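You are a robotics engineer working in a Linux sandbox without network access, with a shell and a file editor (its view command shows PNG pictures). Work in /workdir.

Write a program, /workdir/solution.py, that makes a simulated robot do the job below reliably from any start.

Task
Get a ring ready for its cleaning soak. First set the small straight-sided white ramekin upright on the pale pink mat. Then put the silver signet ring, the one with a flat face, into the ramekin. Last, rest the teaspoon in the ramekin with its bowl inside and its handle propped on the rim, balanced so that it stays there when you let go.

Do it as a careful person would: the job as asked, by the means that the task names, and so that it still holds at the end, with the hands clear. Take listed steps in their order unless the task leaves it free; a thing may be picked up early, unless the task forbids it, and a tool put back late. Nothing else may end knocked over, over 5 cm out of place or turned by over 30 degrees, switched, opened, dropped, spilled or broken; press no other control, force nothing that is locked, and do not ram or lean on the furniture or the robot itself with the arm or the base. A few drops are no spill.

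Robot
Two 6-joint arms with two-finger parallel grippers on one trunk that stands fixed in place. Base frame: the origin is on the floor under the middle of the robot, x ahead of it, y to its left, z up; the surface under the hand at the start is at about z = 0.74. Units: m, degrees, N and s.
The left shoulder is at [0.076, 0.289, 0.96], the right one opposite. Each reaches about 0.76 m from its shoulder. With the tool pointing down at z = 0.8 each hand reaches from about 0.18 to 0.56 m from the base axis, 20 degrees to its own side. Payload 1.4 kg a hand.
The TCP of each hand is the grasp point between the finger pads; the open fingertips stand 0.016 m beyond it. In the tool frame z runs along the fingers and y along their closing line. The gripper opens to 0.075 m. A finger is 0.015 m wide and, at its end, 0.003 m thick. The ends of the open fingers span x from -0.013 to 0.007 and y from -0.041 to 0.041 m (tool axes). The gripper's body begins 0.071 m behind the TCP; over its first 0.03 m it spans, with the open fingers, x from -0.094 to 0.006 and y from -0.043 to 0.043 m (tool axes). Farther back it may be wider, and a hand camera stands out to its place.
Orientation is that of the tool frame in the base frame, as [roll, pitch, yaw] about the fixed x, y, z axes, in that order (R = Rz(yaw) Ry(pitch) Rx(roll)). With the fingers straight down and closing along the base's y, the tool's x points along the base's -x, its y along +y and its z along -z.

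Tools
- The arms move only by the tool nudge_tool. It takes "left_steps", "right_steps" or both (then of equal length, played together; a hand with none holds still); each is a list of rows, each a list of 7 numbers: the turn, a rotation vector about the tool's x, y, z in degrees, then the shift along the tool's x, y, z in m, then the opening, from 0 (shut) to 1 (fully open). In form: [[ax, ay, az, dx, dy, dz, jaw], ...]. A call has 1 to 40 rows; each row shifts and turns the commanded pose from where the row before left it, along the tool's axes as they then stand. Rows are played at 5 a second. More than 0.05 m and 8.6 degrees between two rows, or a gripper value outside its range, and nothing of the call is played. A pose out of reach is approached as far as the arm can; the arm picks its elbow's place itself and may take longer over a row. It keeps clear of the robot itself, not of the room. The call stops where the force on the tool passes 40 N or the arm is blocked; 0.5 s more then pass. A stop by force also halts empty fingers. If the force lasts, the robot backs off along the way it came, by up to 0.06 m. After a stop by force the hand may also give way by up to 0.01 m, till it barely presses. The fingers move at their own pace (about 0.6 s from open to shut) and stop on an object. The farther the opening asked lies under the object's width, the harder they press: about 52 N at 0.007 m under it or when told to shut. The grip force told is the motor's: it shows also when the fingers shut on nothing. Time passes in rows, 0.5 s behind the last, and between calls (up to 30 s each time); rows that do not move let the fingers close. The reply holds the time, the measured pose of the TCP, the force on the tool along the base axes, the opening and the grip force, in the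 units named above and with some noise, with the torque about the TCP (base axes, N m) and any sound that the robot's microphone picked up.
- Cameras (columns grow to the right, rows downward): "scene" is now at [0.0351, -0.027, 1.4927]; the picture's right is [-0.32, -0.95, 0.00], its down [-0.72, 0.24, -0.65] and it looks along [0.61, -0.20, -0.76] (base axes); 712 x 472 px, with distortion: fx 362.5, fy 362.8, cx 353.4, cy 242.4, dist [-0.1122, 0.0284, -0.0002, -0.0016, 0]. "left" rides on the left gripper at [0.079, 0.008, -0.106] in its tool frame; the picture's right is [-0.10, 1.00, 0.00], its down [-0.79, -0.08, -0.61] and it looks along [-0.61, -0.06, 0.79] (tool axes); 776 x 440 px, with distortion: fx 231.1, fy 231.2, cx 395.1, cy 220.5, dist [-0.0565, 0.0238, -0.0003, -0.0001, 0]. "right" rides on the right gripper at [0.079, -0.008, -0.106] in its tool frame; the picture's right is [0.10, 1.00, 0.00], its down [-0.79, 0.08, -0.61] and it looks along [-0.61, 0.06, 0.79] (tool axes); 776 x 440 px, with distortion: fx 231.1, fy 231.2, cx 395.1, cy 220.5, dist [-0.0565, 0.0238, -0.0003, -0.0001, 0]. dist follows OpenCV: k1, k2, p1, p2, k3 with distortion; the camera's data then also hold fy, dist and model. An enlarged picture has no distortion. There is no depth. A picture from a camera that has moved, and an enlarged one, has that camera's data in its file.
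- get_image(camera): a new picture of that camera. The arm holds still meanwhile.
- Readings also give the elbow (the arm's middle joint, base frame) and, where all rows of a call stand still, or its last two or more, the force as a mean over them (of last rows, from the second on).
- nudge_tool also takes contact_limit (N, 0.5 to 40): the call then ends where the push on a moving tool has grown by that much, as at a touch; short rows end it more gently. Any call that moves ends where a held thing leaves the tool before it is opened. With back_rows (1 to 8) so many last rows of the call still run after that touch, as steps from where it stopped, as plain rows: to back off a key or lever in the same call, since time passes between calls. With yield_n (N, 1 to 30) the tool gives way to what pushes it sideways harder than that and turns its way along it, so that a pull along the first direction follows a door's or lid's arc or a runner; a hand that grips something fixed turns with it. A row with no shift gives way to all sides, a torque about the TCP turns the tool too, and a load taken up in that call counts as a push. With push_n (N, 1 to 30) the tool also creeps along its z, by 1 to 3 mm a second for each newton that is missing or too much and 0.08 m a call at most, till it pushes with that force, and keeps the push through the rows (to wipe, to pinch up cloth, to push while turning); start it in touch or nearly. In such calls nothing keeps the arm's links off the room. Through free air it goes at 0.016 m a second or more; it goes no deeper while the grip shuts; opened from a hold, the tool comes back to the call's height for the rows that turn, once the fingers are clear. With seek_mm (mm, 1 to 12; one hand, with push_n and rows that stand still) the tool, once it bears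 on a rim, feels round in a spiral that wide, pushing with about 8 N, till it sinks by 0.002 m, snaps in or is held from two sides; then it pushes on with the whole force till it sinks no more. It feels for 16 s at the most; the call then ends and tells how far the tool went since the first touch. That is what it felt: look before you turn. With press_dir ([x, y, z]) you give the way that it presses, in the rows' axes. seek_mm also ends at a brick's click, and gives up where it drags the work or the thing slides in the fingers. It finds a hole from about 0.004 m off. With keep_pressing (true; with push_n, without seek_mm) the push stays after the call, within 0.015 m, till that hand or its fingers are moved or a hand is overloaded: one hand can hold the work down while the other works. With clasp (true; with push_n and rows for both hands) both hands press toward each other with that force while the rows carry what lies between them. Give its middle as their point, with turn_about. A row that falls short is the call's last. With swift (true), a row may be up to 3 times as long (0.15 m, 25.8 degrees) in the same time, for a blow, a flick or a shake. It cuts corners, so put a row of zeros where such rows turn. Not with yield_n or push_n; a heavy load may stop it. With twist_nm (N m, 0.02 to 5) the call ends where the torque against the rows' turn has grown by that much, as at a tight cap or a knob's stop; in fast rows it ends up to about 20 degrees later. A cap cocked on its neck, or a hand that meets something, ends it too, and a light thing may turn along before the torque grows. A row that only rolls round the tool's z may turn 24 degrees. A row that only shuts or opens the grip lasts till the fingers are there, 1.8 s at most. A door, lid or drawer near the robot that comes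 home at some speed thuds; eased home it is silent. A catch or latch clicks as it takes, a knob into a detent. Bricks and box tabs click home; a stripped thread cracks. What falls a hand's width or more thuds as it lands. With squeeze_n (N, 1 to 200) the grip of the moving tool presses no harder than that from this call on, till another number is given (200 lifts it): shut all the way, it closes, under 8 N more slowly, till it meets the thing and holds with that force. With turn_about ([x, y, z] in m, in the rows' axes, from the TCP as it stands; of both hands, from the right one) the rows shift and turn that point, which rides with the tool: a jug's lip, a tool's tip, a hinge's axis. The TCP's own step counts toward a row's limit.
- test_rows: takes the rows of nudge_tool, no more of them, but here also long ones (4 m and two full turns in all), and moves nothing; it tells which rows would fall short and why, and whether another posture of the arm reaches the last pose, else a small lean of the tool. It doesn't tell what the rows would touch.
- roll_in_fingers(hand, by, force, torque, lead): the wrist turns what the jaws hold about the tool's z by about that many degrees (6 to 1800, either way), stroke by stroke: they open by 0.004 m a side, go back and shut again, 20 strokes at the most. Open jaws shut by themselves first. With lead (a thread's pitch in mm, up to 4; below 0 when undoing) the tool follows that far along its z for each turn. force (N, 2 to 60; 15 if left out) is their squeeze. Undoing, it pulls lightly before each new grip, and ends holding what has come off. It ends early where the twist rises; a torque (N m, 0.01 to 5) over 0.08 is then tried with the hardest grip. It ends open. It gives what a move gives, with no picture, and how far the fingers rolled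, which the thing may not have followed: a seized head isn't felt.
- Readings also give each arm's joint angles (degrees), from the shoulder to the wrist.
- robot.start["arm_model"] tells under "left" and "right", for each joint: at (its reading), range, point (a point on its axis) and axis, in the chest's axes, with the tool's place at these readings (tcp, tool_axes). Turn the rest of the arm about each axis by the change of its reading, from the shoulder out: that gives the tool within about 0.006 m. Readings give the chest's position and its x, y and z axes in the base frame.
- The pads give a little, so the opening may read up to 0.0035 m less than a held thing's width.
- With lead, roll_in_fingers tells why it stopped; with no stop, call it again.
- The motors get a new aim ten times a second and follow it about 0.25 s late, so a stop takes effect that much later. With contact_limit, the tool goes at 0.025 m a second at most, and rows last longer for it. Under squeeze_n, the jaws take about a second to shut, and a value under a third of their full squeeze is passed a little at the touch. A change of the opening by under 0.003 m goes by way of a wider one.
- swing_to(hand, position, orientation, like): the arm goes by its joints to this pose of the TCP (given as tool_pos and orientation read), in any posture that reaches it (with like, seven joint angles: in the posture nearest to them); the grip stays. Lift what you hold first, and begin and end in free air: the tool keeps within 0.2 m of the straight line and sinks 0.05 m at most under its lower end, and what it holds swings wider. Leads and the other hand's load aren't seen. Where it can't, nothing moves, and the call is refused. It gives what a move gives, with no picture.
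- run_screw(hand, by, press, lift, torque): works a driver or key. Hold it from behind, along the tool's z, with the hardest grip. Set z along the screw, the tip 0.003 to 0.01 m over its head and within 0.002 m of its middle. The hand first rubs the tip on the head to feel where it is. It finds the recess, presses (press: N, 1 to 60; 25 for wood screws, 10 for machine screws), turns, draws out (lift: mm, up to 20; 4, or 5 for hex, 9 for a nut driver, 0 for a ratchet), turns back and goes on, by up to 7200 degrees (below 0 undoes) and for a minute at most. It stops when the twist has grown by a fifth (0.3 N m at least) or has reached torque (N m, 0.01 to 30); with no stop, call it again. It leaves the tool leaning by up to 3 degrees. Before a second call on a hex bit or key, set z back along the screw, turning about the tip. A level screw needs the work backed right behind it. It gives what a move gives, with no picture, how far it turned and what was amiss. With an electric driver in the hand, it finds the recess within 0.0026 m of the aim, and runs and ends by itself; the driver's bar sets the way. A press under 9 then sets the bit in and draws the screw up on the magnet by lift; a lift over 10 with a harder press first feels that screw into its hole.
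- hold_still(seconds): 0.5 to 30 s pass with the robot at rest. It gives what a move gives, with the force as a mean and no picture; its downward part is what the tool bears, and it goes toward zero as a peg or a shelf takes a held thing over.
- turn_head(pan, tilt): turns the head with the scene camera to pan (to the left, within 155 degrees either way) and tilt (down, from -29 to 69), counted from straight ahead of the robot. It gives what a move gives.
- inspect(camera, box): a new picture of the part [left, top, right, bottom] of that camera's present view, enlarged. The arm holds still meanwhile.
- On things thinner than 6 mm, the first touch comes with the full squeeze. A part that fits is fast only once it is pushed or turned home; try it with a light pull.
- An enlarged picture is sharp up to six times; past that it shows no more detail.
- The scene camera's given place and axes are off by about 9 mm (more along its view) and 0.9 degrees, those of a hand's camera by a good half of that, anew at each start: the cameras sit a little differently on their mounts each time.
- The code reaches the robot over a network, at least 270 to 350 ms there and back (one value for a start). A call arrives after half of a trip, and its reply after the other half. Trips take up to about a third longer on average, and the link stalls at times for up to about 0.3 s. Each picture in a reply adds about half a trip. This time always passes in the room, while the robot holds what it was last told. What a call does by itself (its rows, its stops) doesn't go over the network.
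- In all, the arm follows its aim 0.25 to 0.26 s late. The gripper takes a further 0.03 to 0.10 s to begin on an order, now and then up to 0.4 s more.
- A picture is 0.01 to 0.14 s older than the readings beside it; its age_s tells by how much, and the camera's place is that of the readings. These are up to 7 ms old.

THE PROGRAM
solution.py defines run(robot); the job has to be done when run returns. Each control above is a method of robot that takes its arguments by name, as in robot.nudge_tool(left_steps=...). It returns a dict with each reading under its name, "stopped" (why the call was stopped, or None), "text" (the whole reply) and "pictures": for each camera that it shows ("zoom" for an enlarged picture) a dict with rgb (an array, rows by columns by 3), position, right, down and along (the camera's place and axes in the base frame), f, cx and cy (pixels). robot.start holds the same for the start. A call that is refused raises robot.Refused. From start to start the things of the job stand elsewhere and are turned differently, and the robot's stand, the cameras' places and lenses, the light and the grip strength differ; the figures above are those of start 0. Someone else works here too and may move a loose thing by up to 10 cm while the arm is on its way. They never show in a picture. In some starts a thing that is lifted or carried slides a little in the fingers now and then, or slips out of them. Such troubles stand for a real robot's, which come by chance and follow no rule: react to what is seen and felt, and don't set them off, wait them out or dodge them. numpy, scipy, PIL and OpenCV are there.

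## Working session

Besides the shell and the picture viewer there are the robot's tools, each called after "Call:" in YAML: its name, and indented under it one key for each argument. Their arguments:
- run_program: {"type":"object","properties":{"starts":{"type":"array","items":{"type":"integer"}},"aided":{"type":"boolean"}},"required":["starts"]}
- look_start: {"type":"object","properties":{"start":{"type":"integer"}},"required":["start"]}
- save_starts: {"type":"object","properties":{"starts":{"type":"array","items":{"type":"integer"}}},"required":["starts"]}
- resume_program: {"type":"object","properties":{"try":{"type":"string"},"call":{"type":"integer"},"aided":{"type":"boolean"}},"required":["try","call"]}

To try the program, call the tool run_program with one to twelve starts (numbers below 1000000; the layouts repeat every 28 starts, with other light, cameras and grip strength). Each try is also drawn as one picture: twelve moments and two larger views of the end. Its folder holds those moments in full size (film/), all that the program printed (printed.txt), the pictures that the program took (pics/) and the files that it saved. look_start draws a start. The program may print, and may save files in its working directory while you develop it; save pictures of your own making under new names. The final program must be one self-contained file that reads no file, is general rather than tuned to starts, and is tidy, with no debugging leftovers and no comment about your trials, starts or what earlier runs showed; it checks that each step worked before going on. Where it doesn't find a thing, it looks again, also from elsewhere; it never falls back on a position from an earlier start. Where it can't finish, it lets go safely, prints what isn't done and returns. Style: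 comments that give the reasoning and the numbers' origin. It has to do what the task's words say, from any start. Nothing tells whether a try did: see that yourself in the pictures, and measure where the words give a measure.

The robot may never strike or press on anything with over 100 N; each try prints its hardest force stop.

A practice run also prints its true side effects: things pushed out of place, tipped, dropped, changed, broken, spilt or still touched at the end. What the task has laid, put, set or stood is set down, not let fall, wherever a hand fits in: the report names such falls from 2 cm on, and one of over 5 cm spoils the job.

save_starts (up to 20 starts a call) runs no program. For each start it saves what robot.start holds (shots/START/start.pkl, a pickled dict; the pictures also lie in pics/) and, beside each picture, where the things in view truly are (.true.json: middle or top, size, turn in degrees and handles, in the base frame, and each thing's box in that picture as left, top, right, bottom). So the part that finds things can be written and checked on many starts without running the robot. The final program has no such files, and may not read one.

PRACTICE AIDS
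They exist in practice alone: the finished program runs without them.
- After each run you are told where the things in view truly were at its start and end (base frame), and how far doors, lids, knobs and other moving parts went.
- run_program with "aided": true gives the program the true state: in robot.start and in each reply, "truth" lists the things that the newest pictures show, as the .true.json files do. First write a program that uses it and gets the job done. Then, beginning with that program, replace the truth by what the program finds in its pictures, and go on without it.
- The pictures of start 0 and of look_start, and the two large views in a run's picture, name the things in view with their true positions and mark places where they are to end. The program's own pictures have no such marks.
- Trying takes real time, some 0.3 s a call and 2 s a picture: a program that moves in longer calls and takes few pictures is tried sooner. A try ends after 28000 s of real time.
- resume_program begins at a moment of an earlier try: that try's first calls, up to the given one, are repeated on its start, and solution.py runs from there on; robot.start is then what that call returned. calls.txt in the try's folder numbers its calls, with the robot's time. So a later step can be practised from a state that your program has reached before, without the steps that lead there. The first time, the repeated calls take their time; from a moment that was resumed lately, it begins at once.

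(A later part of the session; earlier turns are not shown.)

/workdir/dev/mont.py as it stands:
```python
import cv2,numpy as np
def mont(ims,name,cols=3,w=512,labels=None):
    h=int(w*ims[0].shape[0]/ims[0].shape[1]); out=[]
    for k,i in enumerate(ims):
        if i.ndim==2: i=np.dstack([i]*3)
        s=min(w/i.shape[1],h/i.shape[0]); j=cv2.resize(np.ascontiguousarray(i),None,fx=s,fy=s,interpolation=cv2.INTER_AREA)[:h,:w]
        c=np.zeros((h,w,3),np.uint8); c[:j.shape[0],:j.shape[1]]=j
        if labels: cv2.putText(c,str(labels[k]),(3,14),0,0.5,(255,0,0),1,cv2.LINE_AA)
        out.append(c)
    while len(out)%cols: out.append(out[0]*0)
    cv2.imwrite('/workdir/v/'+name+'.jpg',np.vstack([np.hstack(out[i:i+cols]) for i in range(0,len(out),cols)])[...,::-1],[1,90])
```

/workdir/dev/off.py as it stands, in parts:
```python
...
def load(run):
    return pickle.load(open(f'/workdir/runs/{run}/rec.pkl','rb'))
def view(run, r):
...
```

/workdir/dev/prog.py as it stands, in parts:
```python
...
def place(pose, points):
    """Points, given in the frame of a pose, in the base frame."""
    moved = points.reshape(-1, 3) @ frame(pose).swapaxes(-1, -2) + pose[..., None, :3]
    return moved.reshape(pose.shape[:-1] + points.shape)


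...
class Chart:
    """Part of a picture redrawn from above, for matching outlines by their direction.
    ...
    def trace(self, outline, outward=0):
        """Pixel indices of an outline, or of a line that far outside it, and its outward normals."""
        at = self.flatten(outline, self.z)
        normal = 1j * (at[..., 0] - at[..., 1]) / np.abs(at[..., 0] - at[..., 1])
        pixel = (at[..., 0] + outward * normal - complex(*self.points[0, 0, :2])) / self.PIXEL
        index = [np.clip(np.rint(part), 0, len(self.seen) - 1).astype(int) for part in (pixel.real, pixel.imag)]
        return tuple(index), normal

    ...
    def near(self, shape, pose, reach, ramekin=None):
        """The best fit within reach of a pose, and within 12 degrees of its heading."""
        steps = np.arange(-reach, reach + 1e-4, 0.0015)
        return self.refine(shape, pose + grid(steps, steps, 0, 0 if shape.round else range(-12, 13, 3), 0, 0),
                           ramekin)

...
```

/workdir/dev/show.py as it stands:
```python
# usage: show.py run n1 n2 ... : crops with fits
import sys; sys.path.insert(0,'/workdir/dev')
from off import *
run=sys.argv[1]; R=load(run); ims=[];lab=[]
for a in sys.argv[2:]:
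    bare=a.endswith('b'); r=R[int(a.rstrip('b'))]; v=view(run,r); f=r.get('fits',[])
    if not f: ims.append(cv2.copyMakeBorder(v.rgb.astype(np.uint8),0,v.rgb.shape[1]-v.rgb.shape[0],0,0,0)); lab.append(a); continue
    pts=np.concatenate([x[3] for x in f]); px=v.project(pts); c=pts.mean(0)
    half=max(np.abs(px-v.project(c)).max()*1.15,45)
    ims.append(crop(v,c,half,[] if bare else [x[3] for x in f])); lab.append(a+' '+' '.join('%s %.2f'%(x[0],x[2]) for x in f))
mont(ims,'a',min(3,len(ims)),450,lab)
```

View /workdir/v/a.jpg

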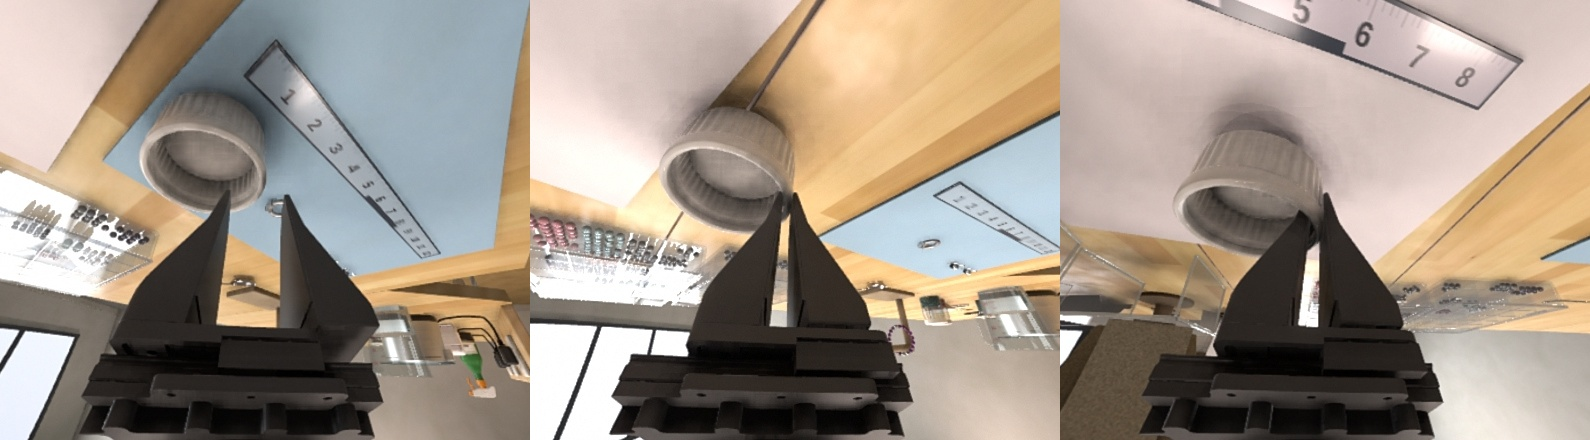

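```bash
cd /workdir; for s in 17 3 2; do echo == $s; grep -E -B3 "TRANSFER|ROUTE|SETBACK|DRAG" runs/021_start$s/out.txt | grep -E "TRANSFER|ROUTE|SETBACK|DRAG|TRUE|touched|fit (ramekin|spoon2|ring)" | grep -v "19 0)\|-22 0)\|None" | cut -c1-135 | head -60; done
```

```text
== 17
    8 c5   fit ramekin 0.68 (412.0 -38.2 744.0 | 0 0 0)
    8 c5 TRANSFER ramekin (412.0 -38.2 744.0 | 0 0 0)
    8 c5   ROUTE ramekin ('right', 'hold', '(16.5 -28.6 14.0 | 30 20 0)', 'goal', '(426.7 -260.6 744.0 | 330 0 0)')
   43 c29   fit ring 0.71 (371.0 73.0 744.0 | 0 0 0)
   43 c29 TRANSFER ring (371.0 73.0 744.0 | 0 0 0)
   43 c29   ROUTE ring ('right', 'hold', '(0.6 0.6 0.5 | 45 5 0)', 'goal', '(425.1 -260.9 752.0 | 315 0 0)')
   80 c53   fit spoon2 0.66 (616.8 83.0 740.0 | 8 0 0)
   80 c53 TRANSFER spoon (616.8 83.0 740.0 | 8 0 0)
   80 c53   ROUTE spoon ('left', 'hold', '(50.0 0.0 4.4 | 0 40 -6)', 'goal', '(400.6 -1.0 744.0 | 300 0 0)')
  108 c64       TRUE spoon (0.634, 0.089, 0.747) -175.0 5
  108 c64   SETBACK in move the left arm stopped (stopped in row 10 (left hand): the held thing left the tool; the commanded pose is no
  119 c74   fit spoon2 0.64 (586.7 79.5 740.0 | 5 0 0)
  119 c74 TRANSFER spoon (586.7 79.5 740.0 | 5 0 0)
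  119 c74   ROUTE spoon ('left', 'hold', '(50.0 0.0 3.4 | 0 35 0)', 'goal', '(380.4 39.3 744.0 | 300 0 0)')
  166 c99   fit spoon2 0.75 (378.4 41.5 744.0 | 300 0 0)
  166 c99 TRANSFER spoon (378.4 41.5 744.0 | 300 0 0)
  197 c114   fit ramekin 0.40 (425.7 -259.8 744.0 | 0 0 0)
  197 c114   SETBACK in confirm the ramekin is not where it was
  218 c128   fit spoon2 0.75 (378.4 41.2 744.0 | 300 0 0)
  218 c128 TRANSFER spoon (378.4 41.2 744.0 | 300 0 0)
  246 c141   fit ramekin 0.40 (427.8 -261.2 744.0 | 0 0 0)
  246 c141   SETBACK in confirm the ramekin is not where it was
  266 c155   fit spoon2 0.75 (380.8 42.2 744.0 | 298 0 0)
  266 c155 TRANSFER spoon (380.8 42.2 744.0 | 298 0 0)
  266 c155   ROUTE spoon ('left', 'hold', '(0.0 0.0 4.1 | 30 20 0)', 'goal', '(365.2 120.7 744.0 | 298 0 0)')
  266 c155 DRAG False
  295 c168       TRUE spoon (0.45, -0.149, 0.749) 151.0 15
  295 c168   SETBACK in move the right arm stopped (stopped in row 16 (right hand): the held thing left the tool; the commanded pose is
  302 c176   fit spoon2 0.76 (408.1 -128.8 740.0 | 330 0 0)
  302 c176 TRANSFER spoon (408.1 -128.8 740.0 | 330 0 0)
  302 c176   ROUTE spoon ('left', 'hold', '(0.0 0.0 4.1 | 330 20 0)', 'goal', '(336.3 -164.1 740.0 | 330 0 0)')
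  302 c176 DRAG False
== 3
    8 c5   fit ramekin 0.85 (367.0 50.3 744.0 | 0 0 0)
    8 c5 TRANSFER ramekin (367.0 50.3 744.0 | 0 0 0)
    8 c5   ROUTE ramekin ('right', 'hold', '(23.3 -23.3 14.0 | 45 20 0)', 'goal', '(412.1 -230.6 744.0 | 315 0 0)')
   38 c24   fit ring 0.69 (408.3 114.4 744.0 | 0 0 0)
   38 c24 TRANSFER ring (408.3 114.4 744.0 | 0 0 0)
   38 c24   ROUTE ring ('right', 'hold', '(2.4 2.4 2.1 | 45 20 0)', 'goal', '(410.1 -229.3 752.0 | 330 0 0)')
   58 c36   touched (412.9 121.1 748.3 | 45 19 -0) err (0.5 1.1 2.2 | -0 -1 -0) F [-4.6, -5.6, 3.2]
   61 c37       TRUE ring (0.379, 0.117, 0.748) -93.0 0
   61 c37   SETBACK in pick_up the ring is not in the fingers
   70 c45   fit ring 0.72 (397.6 112.3 744.0 | 0 0 0)
   70 c45 TRANSFER ring (397.6 112.3 744.0 | 0 0 0)
   70 c45   ROUTE ring ('right', 'hold', '(1.7 2.9 2.1 | 60 20 0)', 'goal', '(409.3 -230.1 752.0 | 315 0 0)')
   95 c59       TRUE ring (0.365, 0.081, 0.748) 162.0 0
   95 c59   SETBACK in move the right arm stopped (stopped in row 5 (right hand): the held thing left the tool; the commanded pose is n
  105 c70   fit ring 0.70 (387.6 76.9 744.0 | 0 0 0)
  105 c70 TRANSFER ring (387.6 76.9 744.0 | 0 0 0)
  105 c70   ROUTE ring ('right', 'hold', '(2.4 2.4 2.1 | 45 20 0)', 'goal', '(409.3 -230.4 752.0 | 330 0 0)')
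  146 c97   fit spoon2 0.71 (661.2 89.6 740.0 | 165 0 0)
  146 c97 TRANSFER spoon (661.2 89.6 740.0 | 165 0 0)
  146 c97   ROUTE spoon ('left', 'hold', '(50.0 0.0 2.5 | 180 25 0)', 'goal', '(424.3 -9.8 744.0 | 100 0 0)')
  177 c111       TRUE spoon (0.498, 0.097, 0.749) -29.0 18
  177 c111   SETBACK in move the left arm stopped (stopped in row 12 (left hand): the held thing left the tool; the commanded pose is n
  188 c120   fit spoon2 0.64 (561.2 68.2 740.0 | 148 0 0)
  188 c120 TRANSFER spoon (561.2 68.2 740.0 | 148 0 0)
  188 c120   ROUTE spoon ('left', 'hold', '(82.0 0.0 1.0 | 180 10 0)', 'goal', '(424.6 -9.5 744.0 | 100 0 0)')
  233 c146   fit spoon2 0.57 (418.5 0.0 744.0 | 100 0 0)
  233 c146 TRANSFER spoon (418.5 0.0 744.0 | 100 0 0)
== 2
    8 c5   fit ramekin 0.76 (427.8 -21.7 744.0 | 0 0 0)
    8 c5 TRANSFER ramekin (427.8 -21.7 744.0 | 0 0 0)
    8 c5   ROUTE ramekin ('right', 'hold', '(-23.3 23.3 14.0 | 45 20 0)', 'goal', '(394.4 -220.5 744.0 | 345 0 0)')
   43 c30   fit ring 0.62 (438.0 51.6 744.0 | 0 0 0)
   43 c30 TRANSFER ring (438.0 51.6 744.0 | 0 0 0)
   43 c30   ROUTE ring ('right', 'hold', '(2.4 2.4 2.1 | 45 20 0)', 'goal', '(395.0 -219.4 752.0 | 330 0 0)')
   79 c55   fit spoon2 0.68 (617.5 89.9 740.0 | 58 0 0)
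   79 c55 TRANSFER spoon (617.5 89.9 740.0 | 58 0 0)
   79 c55   ROUTE spoon ('left', 'hold', '(50.0 0.0 3.0 | 180 10 24)', 'goal', '(389.7 0.3 744.0 | 100 0 0)')
  108 c67       TRUE spoon (0.644, 0.121, 0.751) -134.0 62
  108 c67   SETBACK in pick_up the spoon is not in the fingers
  122 c75   fit spoon2 0.56 (601.3 100.1 740.0 | 41 0 0)
  122 c75 TRANSFER spoon (601.3 100.1 740.0 | 41 0 0)
  122 c75   ROUTE spoon ('left', 'hold', '(50.0 0.0 3.5 | 0 15 -24)', 'goal', '(370.0 -119.7 744.0 | 0 0 0)')
  147 c88       TRUE spoon (0.64, 0.125, 0.751) -151.0 65
  147 c88   SETBACK in pick_up the spoon is not in the fingers
  157 c96   fit spoon2 0.58 (593.2 117.0 740.0 | 26 0 0)
  157 c96 TRANSFER spoon (593.2 117.0 740.0 | 26 0 0)
  157 c96   ROUTE spoon ('left', 'hold', '(50.0 0.0 3.9 | 0 40 0)', 'goal', '(369.5 -119.2 744.0 | 0 0 0)')
  157 c96   ROUTE spoon ('left', 'hold', '(0.0 0.0 5.0 | 315 30 0)', 'goal', '(517.5 143.0 740.0 | 26 0 0)')
  157 c96 DRAG False
  200 c119   fit spoon2 0.67 (376.4 -115.2 744.0 | -1 0 0)
  200 c119 TRANSFER spoon (376.4 -115.2 744.0 | -1 0 0)
```

```bash
cd /workdir; grep -B8 "ramekin is not where" runs/021_start17/out.txt | cut -c1-140 | grep -v "^--" | head -20; sed -n '/c55 TRANSFER spoon/,/c67   SETBACK/p' runs/021_start2/out.txt | cut -c1-150;  sed -n '/c24 TRANSFER ring/,/c37   SETBACK/p' runs/021_start3/out.txt | cut -c1-150 | tail -12
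```

```text
  193 c112       TRUE spoon (0.403, 0.004, 0.751) 121.0 3
  193 c112   grip 0 -> 0.0061 (413.0 -10.3 745.4 | -60 0 -0)
  193 c112   PATH bend 0.0 z 19 21 23 25 27 29 31 33 35 37 39 69 71 73 75 77 79
  197 c113       TRUE spoon (0.463, -0.258, 0.825) -179.0 20
  197 c113   move right (482.6 -262.1 822.6 | -0 19 0) err (1.9 -1.3 -0.3 | -0 0 0) F [0.0, 1.3, -0.1] w 0.0061
  197 c114   pic 34 right 
  197 c114   locate right 92 shift [ 0.7 -2.1  2.5] skew [ 0.1 -1.   0.4]
  197 c114   fit ramekin 0.40 (425.7 -259.8 744.0 | 0 0 0)
  197 c114   SETBACK in confirm the ramekin is not where it was
  241 c139       TRUE spoon (0.402, 0.003, 0.751) 118.0 5
  241 c139   grip 0 -> 0.0063 (410.4 -12.1 745.6 | -61 -0 -0)
  241 c139   PATH bend 0.0 z 20 22 24 25 27 29 31 33 35 37 39 69 71 73 75 77 79
  246 c140       TRUE spoon (0.463, -0.257, 0.824) 179.0 20
  246 c140   move right (482.3 -262.8 822.3 | -0 19 0) err (1.2 -1.6 -0.6 | -0 0 0) F [7.8, 2.6, -1.9] w 0.0063
  246 c141   pic 42 right 
  246 c141   locate right 93 shift [-0.1 -2.2  2.5] skew [ 0.1 -1.1  0.4]
  246 c141   fit ramekin 0.40 (427.8 -261.2 744.0 | 0 0 0)
  246 c141   SETBACK in confirm the ramekin is not where it was
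   79 c55 TRANSFER spoon (617.5 89.9 740.0 | 58 0 0)
   79 c55   ROUTE spoon None
   79 c55   ROUTE spoon ('left', 'hold', '(50.0 0.0 3.0 | 180 10 24)', 'goal', '(389.7 0.3 744.0 | 100 0 0)')
   94 c56   move left (467.1 182.0 919.6 | -122 5 12) err (-1.7 -0.5 -0.4 | 0 0 -0) F [-8.0, 3.4, -2.1] w 0.0752
   96 c57   move left (640.5 131.9 799.3 | -122 10 23) err (-3.6 -0.3 -2.7 | -0 0 -1) F [7.4, -3.1, 0.1] w 0.0752
   96 c58   pic 18 left 
   96 c58   locate left 178 shift [0.6 3.1 4.2] skew [ 0.5 -3.1 -2.9]
   96 c58   fit spoon2 0.58 (620.2 90.4 740.0 | 58 0 0)
   98 c59   grip 0.026 -> 0.0254 (639.3 140.7 798.8 | -123 10 24)
  100 c60   move left (645.3 133.2 765.6 | -122 10 24) err (-1.2 0.3 -1.4 | -0 -0 -0) F [-9.9, 2.0, 1.5] w 0.0254
  100 c61   pic 19 left 
  100 c61   fit spoon2 0.55 (618.7 85.7 740.0 | 58 0 0)
  102 c62   move left (643.5 128.4 746.9 | -122 10 24) err (-1.6 0.3 -2.1 | -0 0 -0) F [-7.2, 2.3, 2.3] w 0.0254
  103 c63   settled err (-1.4 0.5 3.7 | 0 0 -1)
  105 c65   touched (643.7 128.3 746.6 | -122 10 23) err (-1.3 0.2 3.6 | 0 0 -1) F [-9.2, 2.2, 4.7]
  107 c66   move left (646.9 129.2 745.0 | -122 10 24) err (1.9 1.0 2.8 | 0 -0 0) F [6.7, -1.7, -0.5] w 0.0119
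  108 c67       TRUE spoon (0.644, 0.121, 0.751) -134.0 62
  108 c67   grip 0 -> 0.002 (648.9 128.1 746.7 | -122 10 25)
  108 c67   SETBACK in pick_up the spoon is not in the fingers
   47 c27   locate right 116 shift [24.3  0.7  1.3] skew [-0.4 -1.7 -0.1]
   47 c27   fit ring 0.55 (411.0 115.7 744.0 | 0 0 0)
   50 c28   grip 0.042 -> 0.0428 (411.2 113.9 795.0 | 45 19 -0)
   51 c29   move right (412.6 118.9 763.8 | 45 20 0) err (-0.8 0.9 -3.2 | 0 -0 0) F [-1.2, -0.2, 1.3] w 0.0428
   51 c30   pic 10 right 
   51 c30   fit ring 0.50 (410.0 117.7 744.0 | 0 0 0)
   53 c31   move right (410.3 118.8 748.5 | 45 19 -0) err (-2.1 -1.2 -3.6 | 0 -1 -0) F [-2.7, -4.4, 2.3] w 0.0421
   56 c34   settled err (-1.0 -1.0 2.6 | -0 -2 -0)
   58 c36   touched (412.9 121.1 748.3 | 45 19 -0) err (0.5 1.1 2.2 | -0 -1 -0) F [-4.6, -5.6, 3.2]
   61 c37       TRUE ring (0.379, 0.117, 0.748) -93.0 0
   61 c37   grip 0 -> 0.0 (417.7 127.5 748.7 | 45 20 0)
   61 c37   SETBACK in pick_up the ring is not in the fingers
```

```bash
cd /workdir; cat > dev/picks.py <<'E'
# usage: picks.py thing runs... : hand's creep while shutting, in the hand's frame
import sys,re,numpy as np
thing=sys.argv[1]
num=lambda s:[float(x) for x in re.findall(r'-?\d+\.?\d*',s)]
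for run in sys.argv[2:]:
    cur=None; true=None; t=None
    for l in open(run+'/out.txt'):
        if 'TRANSFER' in l: cur=l.split()[3]
        if 'TRUE '+thing in l: true=num(l.split('TRUE')[1])
        if cur!=thing: continue
        if 'ROUTE' in l and 'hold' in l: hold=num(l.split('hold')[1])[:6]; t0=true; n=0
        if 'settled' in l: cs=int(l.split()[1][1:])
        if 'touched' in l: v=num(l.split('touched')[1]); t=v; ct=int(l.split()[1][1:]); t0=true
        if 'grip 0 ->' in l and t:
            g=num(l.split('->')[1]); h=np.radians(t[3]); R=np.array([[np.cos(h),np.sin(h)],[-np.sin(h),np.cos(h)]])
            print(run[5:].ljust(12),'x %4.1f tilt %3.0f lean %3.0f'%(hold[0] if thing=='spoon' else 0,t[4],t[5]),'n',ct-cs,'err',(R@t[6:8]).round(1),t[8],'Fz',t[-1],'creep',(R@(np.array(g[1:3])-t[:2])).round(1),round(g[3]-t[2],1),'thing',(R@(np.array(true[:2])-t0[:2])*1e3).round(0),'roll',true[4],'w',g[0]); t=None
E
python3 dev/picks.py ring runs/01[68]* runs/021*; python3 dev/picks.py spoon runs/01[68]* runs/021*; python3 dev/show.py 021_start17 34 34b 42
```

```text
016_start21  x  0.0 tilt  19 lean  -0 n 2 err [-1.  -0.1] 0.0 Fz 4.3 creep [5.2 1.2] 0.5 thing [1. 1.] roll 0.0 w 0.024
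016_start24  x  0.0 tilt  24 lean   0 n 2 err [0.2 0.4] 1.9 Fz 4.1 creep [6.1 1. ] 0.1 thing [-0. -1.] roll 1.0 w 0.0241
016_start3   x  0.0 tilt  18 lean  -0 n 2 err [-2.5 -0.4] 2.0 Fz 5.0 creep [9.3 1.3] 0.6 thing [-2.  1.] roll 0.0 w 0.0209
016_start5   x  0.0 tilt  19 lean  -0 n 2 err [-1.4  0.7] 0.8 Fz 3.6 creep [3.  0.5] 0.1 thing [ 1. -2.] roll 0.0 w 0.0248
016_start6   x  0.0 tilt -31 lean   1 n 3 err [-1.9  2.2] -1.6 Fz 6.9 creep [-1.1  0.5] 0.1 thing [-1.  3.] roll 0.0 w 0.0246
016_start6   x  0.0 tilt  20 lean   0 n 2 err [-0.7 -0.4] -1.3 Fz 9.1 creep [0.7 2.7] 0.2 thing [-1.  3.] roll 2.0 w 0.0243
016_start9   x  0.0 tilt  20 lean   0 n 2 err [-1.5  1. ] 2.5 Fz 3.9 creep [ 2.2 -3. ] -0.7 thing [ 0. -2.] roll 1.0 w 0.0265
018_start24  x  0.0 tilt  24 lean   0 n 2 err [-1.2  0.3] 1.7 Fz 2.6 creep [3.3 0.3] -0.1 thing [0. 0.] roll 1.0 w 0.0243
018_start3   x  0.0 tilt  20 lean  -0 n 2 err [-0.8  0.2] 2.4 Fz 3.3 creep [2.1 0.9] 0.0 thing [1. 1.] roll 0.0 w 0.025
018_start5   x  0.0 tilt  19 lean   0 n 2 err [0.3 0. ] 0.9 Fz 3.7 creep [5.1 0.6] 0.7 thing [ 1. -1.] roll 0.0 w 0.024
018_start6   x  0.0 tilt -30 lean   0 n 2 err [-0.1  0.4] 1.9 Fz 7.8 creep [-1.6  0.2] 0.3 thing [-1.  1.] roll 1.0 w 0.0246
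018_start6   x  0.0 tilt  25 lean   0 n 2 err [0.6 0.6] 4.4 Fz 4.7 creep [2.2 0.2] 0.2 thing [ 1. -2.] roll 1.0 w 0.0253
021_start17  x  0.0 tilt   5 lean  -0 n 2 err [-1.9 -0.1] 2.0 Fz 3.2 creep [0.3 0.7] 0.0 thing [0. 0.] roll 0.0 w 0.0269
021_start2   x  0.0 tilt  20 lean  -0 n 2 err [-0.5  0.5] 1.3 Fz 3.8 creep [ 1.2 -1.1] 0.1 thing [ 0. -1.] roll 0.0 w 0.0247
021_start20  x  0.0 tilt  19 lean  -0 n 2 err [-1.8 -0.4] 1.4 Fz 5.2 creep [4.8 2.3] -0.1 thing [1. 2.] roll 1.0 w 0.0265
021_start23  x  0.0 tilt   4 lean  -0 n 2 err [-0.5 -0.3] 1.3 Fz 3.5 creep [0.7 1.9] -0.1 thing [1. 3.] roll 2.0 w 0.0262
021_start3   x  0.0 tilt  19 lean  -0 n 2 err [1.1 0.4] 2.2 Fz 3.2 creep [7.9 1.1] 0.4 thing [-6.  3.] roll 0.0 w 0.0
021_start3   x  0.0 tilt  19 lean   0 n 2 err [-1.3  0.7] 1.7 Fz 4.7 creep [ 5.9 -0.8] 0.3 thing [0. 0.] roll 0.0 w 0.0241
021_start3   x  0.0 tilt  19 lean  -0 n 2 err [-3.2 -0.2] 2.1 Fz 4.9 creep [7.6 2.6] 0.0 thing [1. 0.] roll 0.0 w 0.0269
021_start8   x  0.0 tilt  20 lean  -0 n 2 err [ 0.6 -0.5] 0.8 Fz 5.3 creep [1.7 1. ] 0.1 thing [ 1. -1.] roll 2.0 w 0.0262
016_start21  x 50.0 tilt  10 lean -18 n 2 err [1.2 0.8] 5.0 Fz 4.6 creep [-1.7 -2.8] -1.6 thing [-0. -1.] roll 4.0 w 0.0051
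016_start21  x 64.0 tilt  -1 lean   1 n 2 err [-0.5  1.2] 1.9 Fz 3.3 creep [ 1.1 -2.6] -0.2 thing [-0. -1.] roll 2.0 w 0.0062
016_start24  x 64.0 tilt  15 lean  -0 n 2 err [-0.8 -0.6] 2.8 Fz 3.5 creep [1.4 2.2] 0.7 thing [0. 2.] roll 5.0 w 0.0058
016_start3   x 50.0 tilt  34 lean  -0 n 2 err [0.1 0.4] 1.3 Fz 4.1 creep [ 4.3 -0.2] 0.5 thing [4. 3.] roll 9.0 w 0.0054
016_start3   x 64.0 tilt  -1 lean   1 n 2 err [-1.7  1.1] 2.4 Fz 4.1 creep [ 1.8 -3.4] -0.2 thing [ 1. -1.] roll 13.0 w 0.0056
016_start5   x 50.0 tilt  15 lean  30 n 2 err [ 0.1 -0.7] 3.1 Fz 5.3 creep [1.7 6.3] 0.6 thing [4. 5.] roll 13.0 w 0.0
016_start9   x 50.0 tilt  24 lean   0 n 2 err [-0.8 -0.5] 2.2 Fz 4.7 creep [ 7.5 -0.2] 1.8 thing [0. 0.] roll 0.0 w 0.0057
016_start9   x 64.0 tilt  -1 lean  -0 n 3 err [0.8 0.4] -2.3 Fz 3.3 creep [ 1.  -2.3] 0.1 thing [ 0. -2.] roll 1.0 w 0.0063
018_start24  x 50.0 tilt  14 lean  -0 n 2 err [-0.6 -1.2] 1.9 Fz 3.3 creep [0.4 1.9] -0.1 thing [0. 2.] roll 6.0 w 0.0052
018_start24  x 64.0 tilt  -0 lean  -0 n 2 err [-0.4 -0. ] 1.4 Fz 3.4 creep [0.5 1.7] 0.2 thing [-0.  1.] roll 9.0 w 0.0062
018_start5   x 50.0 tilt  15 lean  30 n 2 err [ 0.2 -1. ] 7.1 Fz 7.5 creep [1.8 3.2] -1.7 thing [1. 1.] roll 6.0 w 0.0048
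018_start5   x 64.0 tilt   5 lean   0 n 2 err [-1.5  1.3] 0.6 Fz 4.3 creep [0.8 0.3] -0.2 thing [0. 1.] roll 6.0 w 0.006
018_start6   x 64.0 tilt   0 lean   0 n 2 err [-0.6 -0. ] 0.6 Fz 3.8 creep [0.  1.2] -0.2 thing [-0.  1.] roll 0.0 w 0.0061
021_start17  x 50.0 tilt  40 lean  -6 n 2 err [-1.4  0.7] 4.0 Fz 5.8 creep [ 5.7 -2.4] 1.1 thing [ 6. -2.] roll 6.0 w 0.0049
021_start17  x 50.0 tilt  35 lean   0 n 2 err [-0.7  1. ] 3.1 Fz 3.5 creep [1.3 1.6] -0.1 thing [1. 3.] roll 6.0 w 0.0053
021_start17  x 64.0 tilt  -0 lean  -0 n 2 err [-0.1  1.9] 1.3 Fz 4.1 creep [-0.1 -0.2] 0.1 thing [0. 0.] roll 3.0 w 0.0061
021_start17  x 64.0 tilt  -0 lean   0 n 2 err [0.  0.7] 1.7 Fz 2.9 creep [-0.3 -1.6] -0.1 thing [-0. -1.] roll 5.0 w 0.0063
021_start17  x  0.0 tilt  10 lean  -0 n 2 err [-0.8 -1. ] 1.5 Fz 3.2 creep [-0.2  1.8] 0.1 thing [0. 0.] roll 2.0 w 0.0059
021_start17  x  0.0 tilt   0 lean   0 n 2 err [ 0.2 -0.1] 4.5 Fz 4.6 creep [-0.2 -0.3] -0.1 thing [0. 0.] roll 12.0 w 0.0061
021_start2   x 50.0 tilt  10 lean  23 n 2 err [ 0.5 -1.2] 3.6 Fz 4.7 creep [-2.6  4.5] 0.1 thing [-1. -2.] roll 62.0 w 0.002
021_start2   x 50.0 tilt  15 lean -23 n 2 err [0.6 0.3] 3.8 Fz 4.3 creep [ 1.1 -4.1] 1.7 thing [1. 2.] roll 65.0 w 0.0018
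021_start2   x  0.0 tilt  40 lean   0 n 2 err [-0.7  1.1] 0.5 Fz 3.6 creep [ 1.7 -2.4] 0.2 thing [0. 2.] roll 1.0 w 0.0048
021_start2   x 64.0 tilt   0 lean  -0 n 2 err [ 0.5 -0.5] 1.1 Fz 3.8 creep [-0.4 -1.1] 0.1 thing [ 0. -1.] roll 14.0 w 0.0061
021_start23  x 50.0 tilt  15 lean  -0 n 2 err [ 1.1 -0.5] 0.9 Fz 3.6 creep [0.5 1.9] 0.3 thing [0. 2.] roll 2.0 w 0.0051
021_start23  x 64.0 tilt  -1 lean   1 n 2 err [ 0.1 -0.8] 1.5 Fz 3.6 creep [-0.1  1.7] -0.6 thing [ 1. -3.] roll 15.0 w 0.0061
021_start3   x 50.0 tilt  23 lean   0 n 2 err [-2.   0.2] 0.7 Fz 5.0 creep [ 8.9 -1. ] 0.3 thing [1. 0.] roll 1.0 w 0.0044
021_start3   x 82.0 tilt  10 lean   0 n 2 err [1.1 0.4] 4.7 Fz 6.3 creep [0.8 3.4] 0.1 thing [0. 6.] roll 10.0 w 0.0066
021_start3   x 64.0 tilt   0 lean  -0 n 2 err [0.8 1.3] 2.2 Fz 5.2 creep [0.4 1.5] -0.7 thing [0. 2.] roll 7.0 w 0.0063
021_start8   x 50.0 tilt  10 lean  -6 n 2 err [-0.6  0.8] 2.6 Fz 4.3 creep [ 0.6 -2.8] -0.7 thing [ 1. -2.] roll 16.0 w 0.0053
021_start8   x 64.0 tilt  -0 lean  -0 n 2 err [-0.7 -1.6] 1.0 Fz 5.3 creep [0.1 0.8] 0.2 thing [0. 0.] roll 18.0 w 0.0059
```

View /workdir/v/a.jpg

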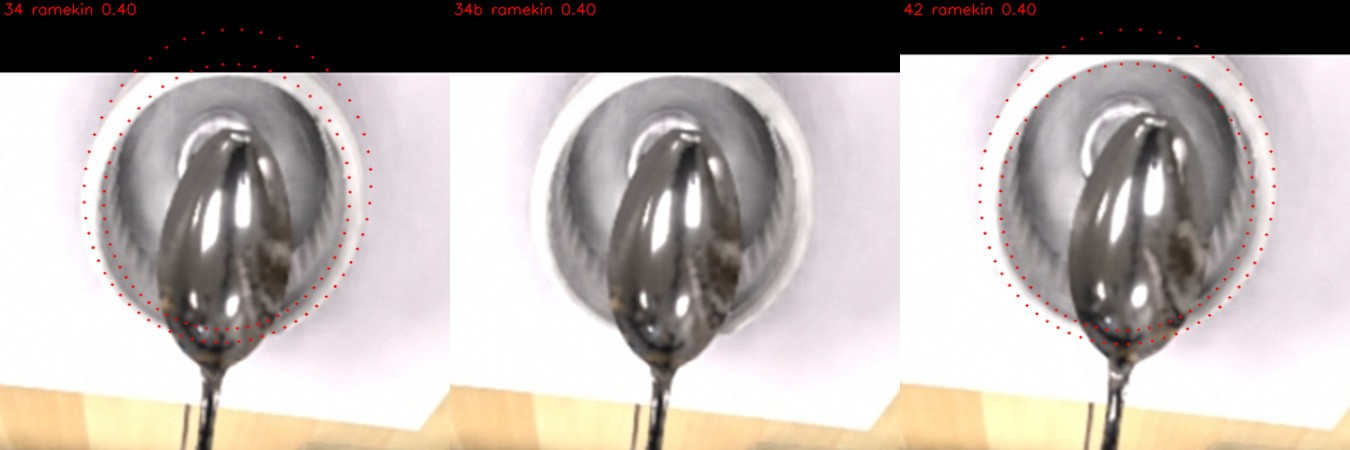

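```bash
cd /workdir; cat > dev/margins.py <<'E'
import sys,glob; sys.path.insert(0,'/workdir/dev')
from off import *
rng=np.random.default_rng(0); S={}
for run in sys.argv[1:]:
    run=run[5:]
    for r in load(run):
        if r['name'].split()[0] not in('left','right'): continue
        for nm,pose,sc,_ in r.get('fits',[])[:1]:
            th={'ramekin':P.RAMEKIN,'ring':P.RING,'spoon2':P.SPOON}.get(nm)
            if th is None or sc<0.3 or r['cam'][2][2]>0.86: continue
            v=view(run,r); kind=nm+(' held' if nm=='ramekin' and r['cam'][3]<0.029 else ' first' if r['cam'][3]>0.07 else ' second')
            bad=[]
            for k in range(3):
                a=rng.uniform(0,6.28); d=rng.uniform(0.035,0.08); q=pose+np.r_[d*np.cos(a),d*np.sin(a),0,0,0,0]
                ch=P.Chart(v,q,0.15,q[2]+th.shape.level)
                parts=[p for p in th.shape.parts if ch.seen[ch.trace(P.place(q,p[0]))[0]].mean()>0.4]
                if parts: bad.append(ch.near(th.shape._replace(parts=parts),q,0.0045 if 'second' in kind else 0.016)[1])
            S.setdefault(kind,[[],[]]); S[kind][0].append(sc); S[kind][1]+=bad
for k,(g,b) in sorted(S.items()): print(k,len(g),'good',np.percentile(g,[0,5,25,50]).round(2),'bad',np.percentile(b,[50,90,97,100]).round(2))
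E
python3 dev/margins.py runs/018* runs/021* runs/016_start{3,9,21}; python3 - <<'E'
import cv2,numpy as np
ims=[cv2.imread(f'/workdir/runs/{r}/im/000.jpg') for r in ('021_start17','018_start6')]
cv2.imwrite('/workdir/v/a.jpg',np.hstack(ims))
E
```

```text
ramekin first 14 good [0.59 0.6  0.62 0.66] bad [0.09 0.13 0.22 0.24]
ramekin held 26 good [0.4  0.41 0.53 0.59] bad [0.08 0.14 0.21 0.27]
ramekin second 14 good [0.61 0.62 0.65 0.66] bad [0.04 0.1  0.14 0.16]
ring first 18 good [0.41 0.47 0.56 0.63] bad [0.09 0.28 0.31 0.33]
ring second 16 good [0.49 0.5  0.53 0.62] bad [0.01 0.14 0.23 0.25]
spoon2 first 36 good [0.51 0.55 0.58 0.63] bad [0.24 0.38 0.42 0.63]
spoon2 second 28 good [0.51 0.54 0.57 0.62] bad [0.16 0.36 0.45 0.51]
```

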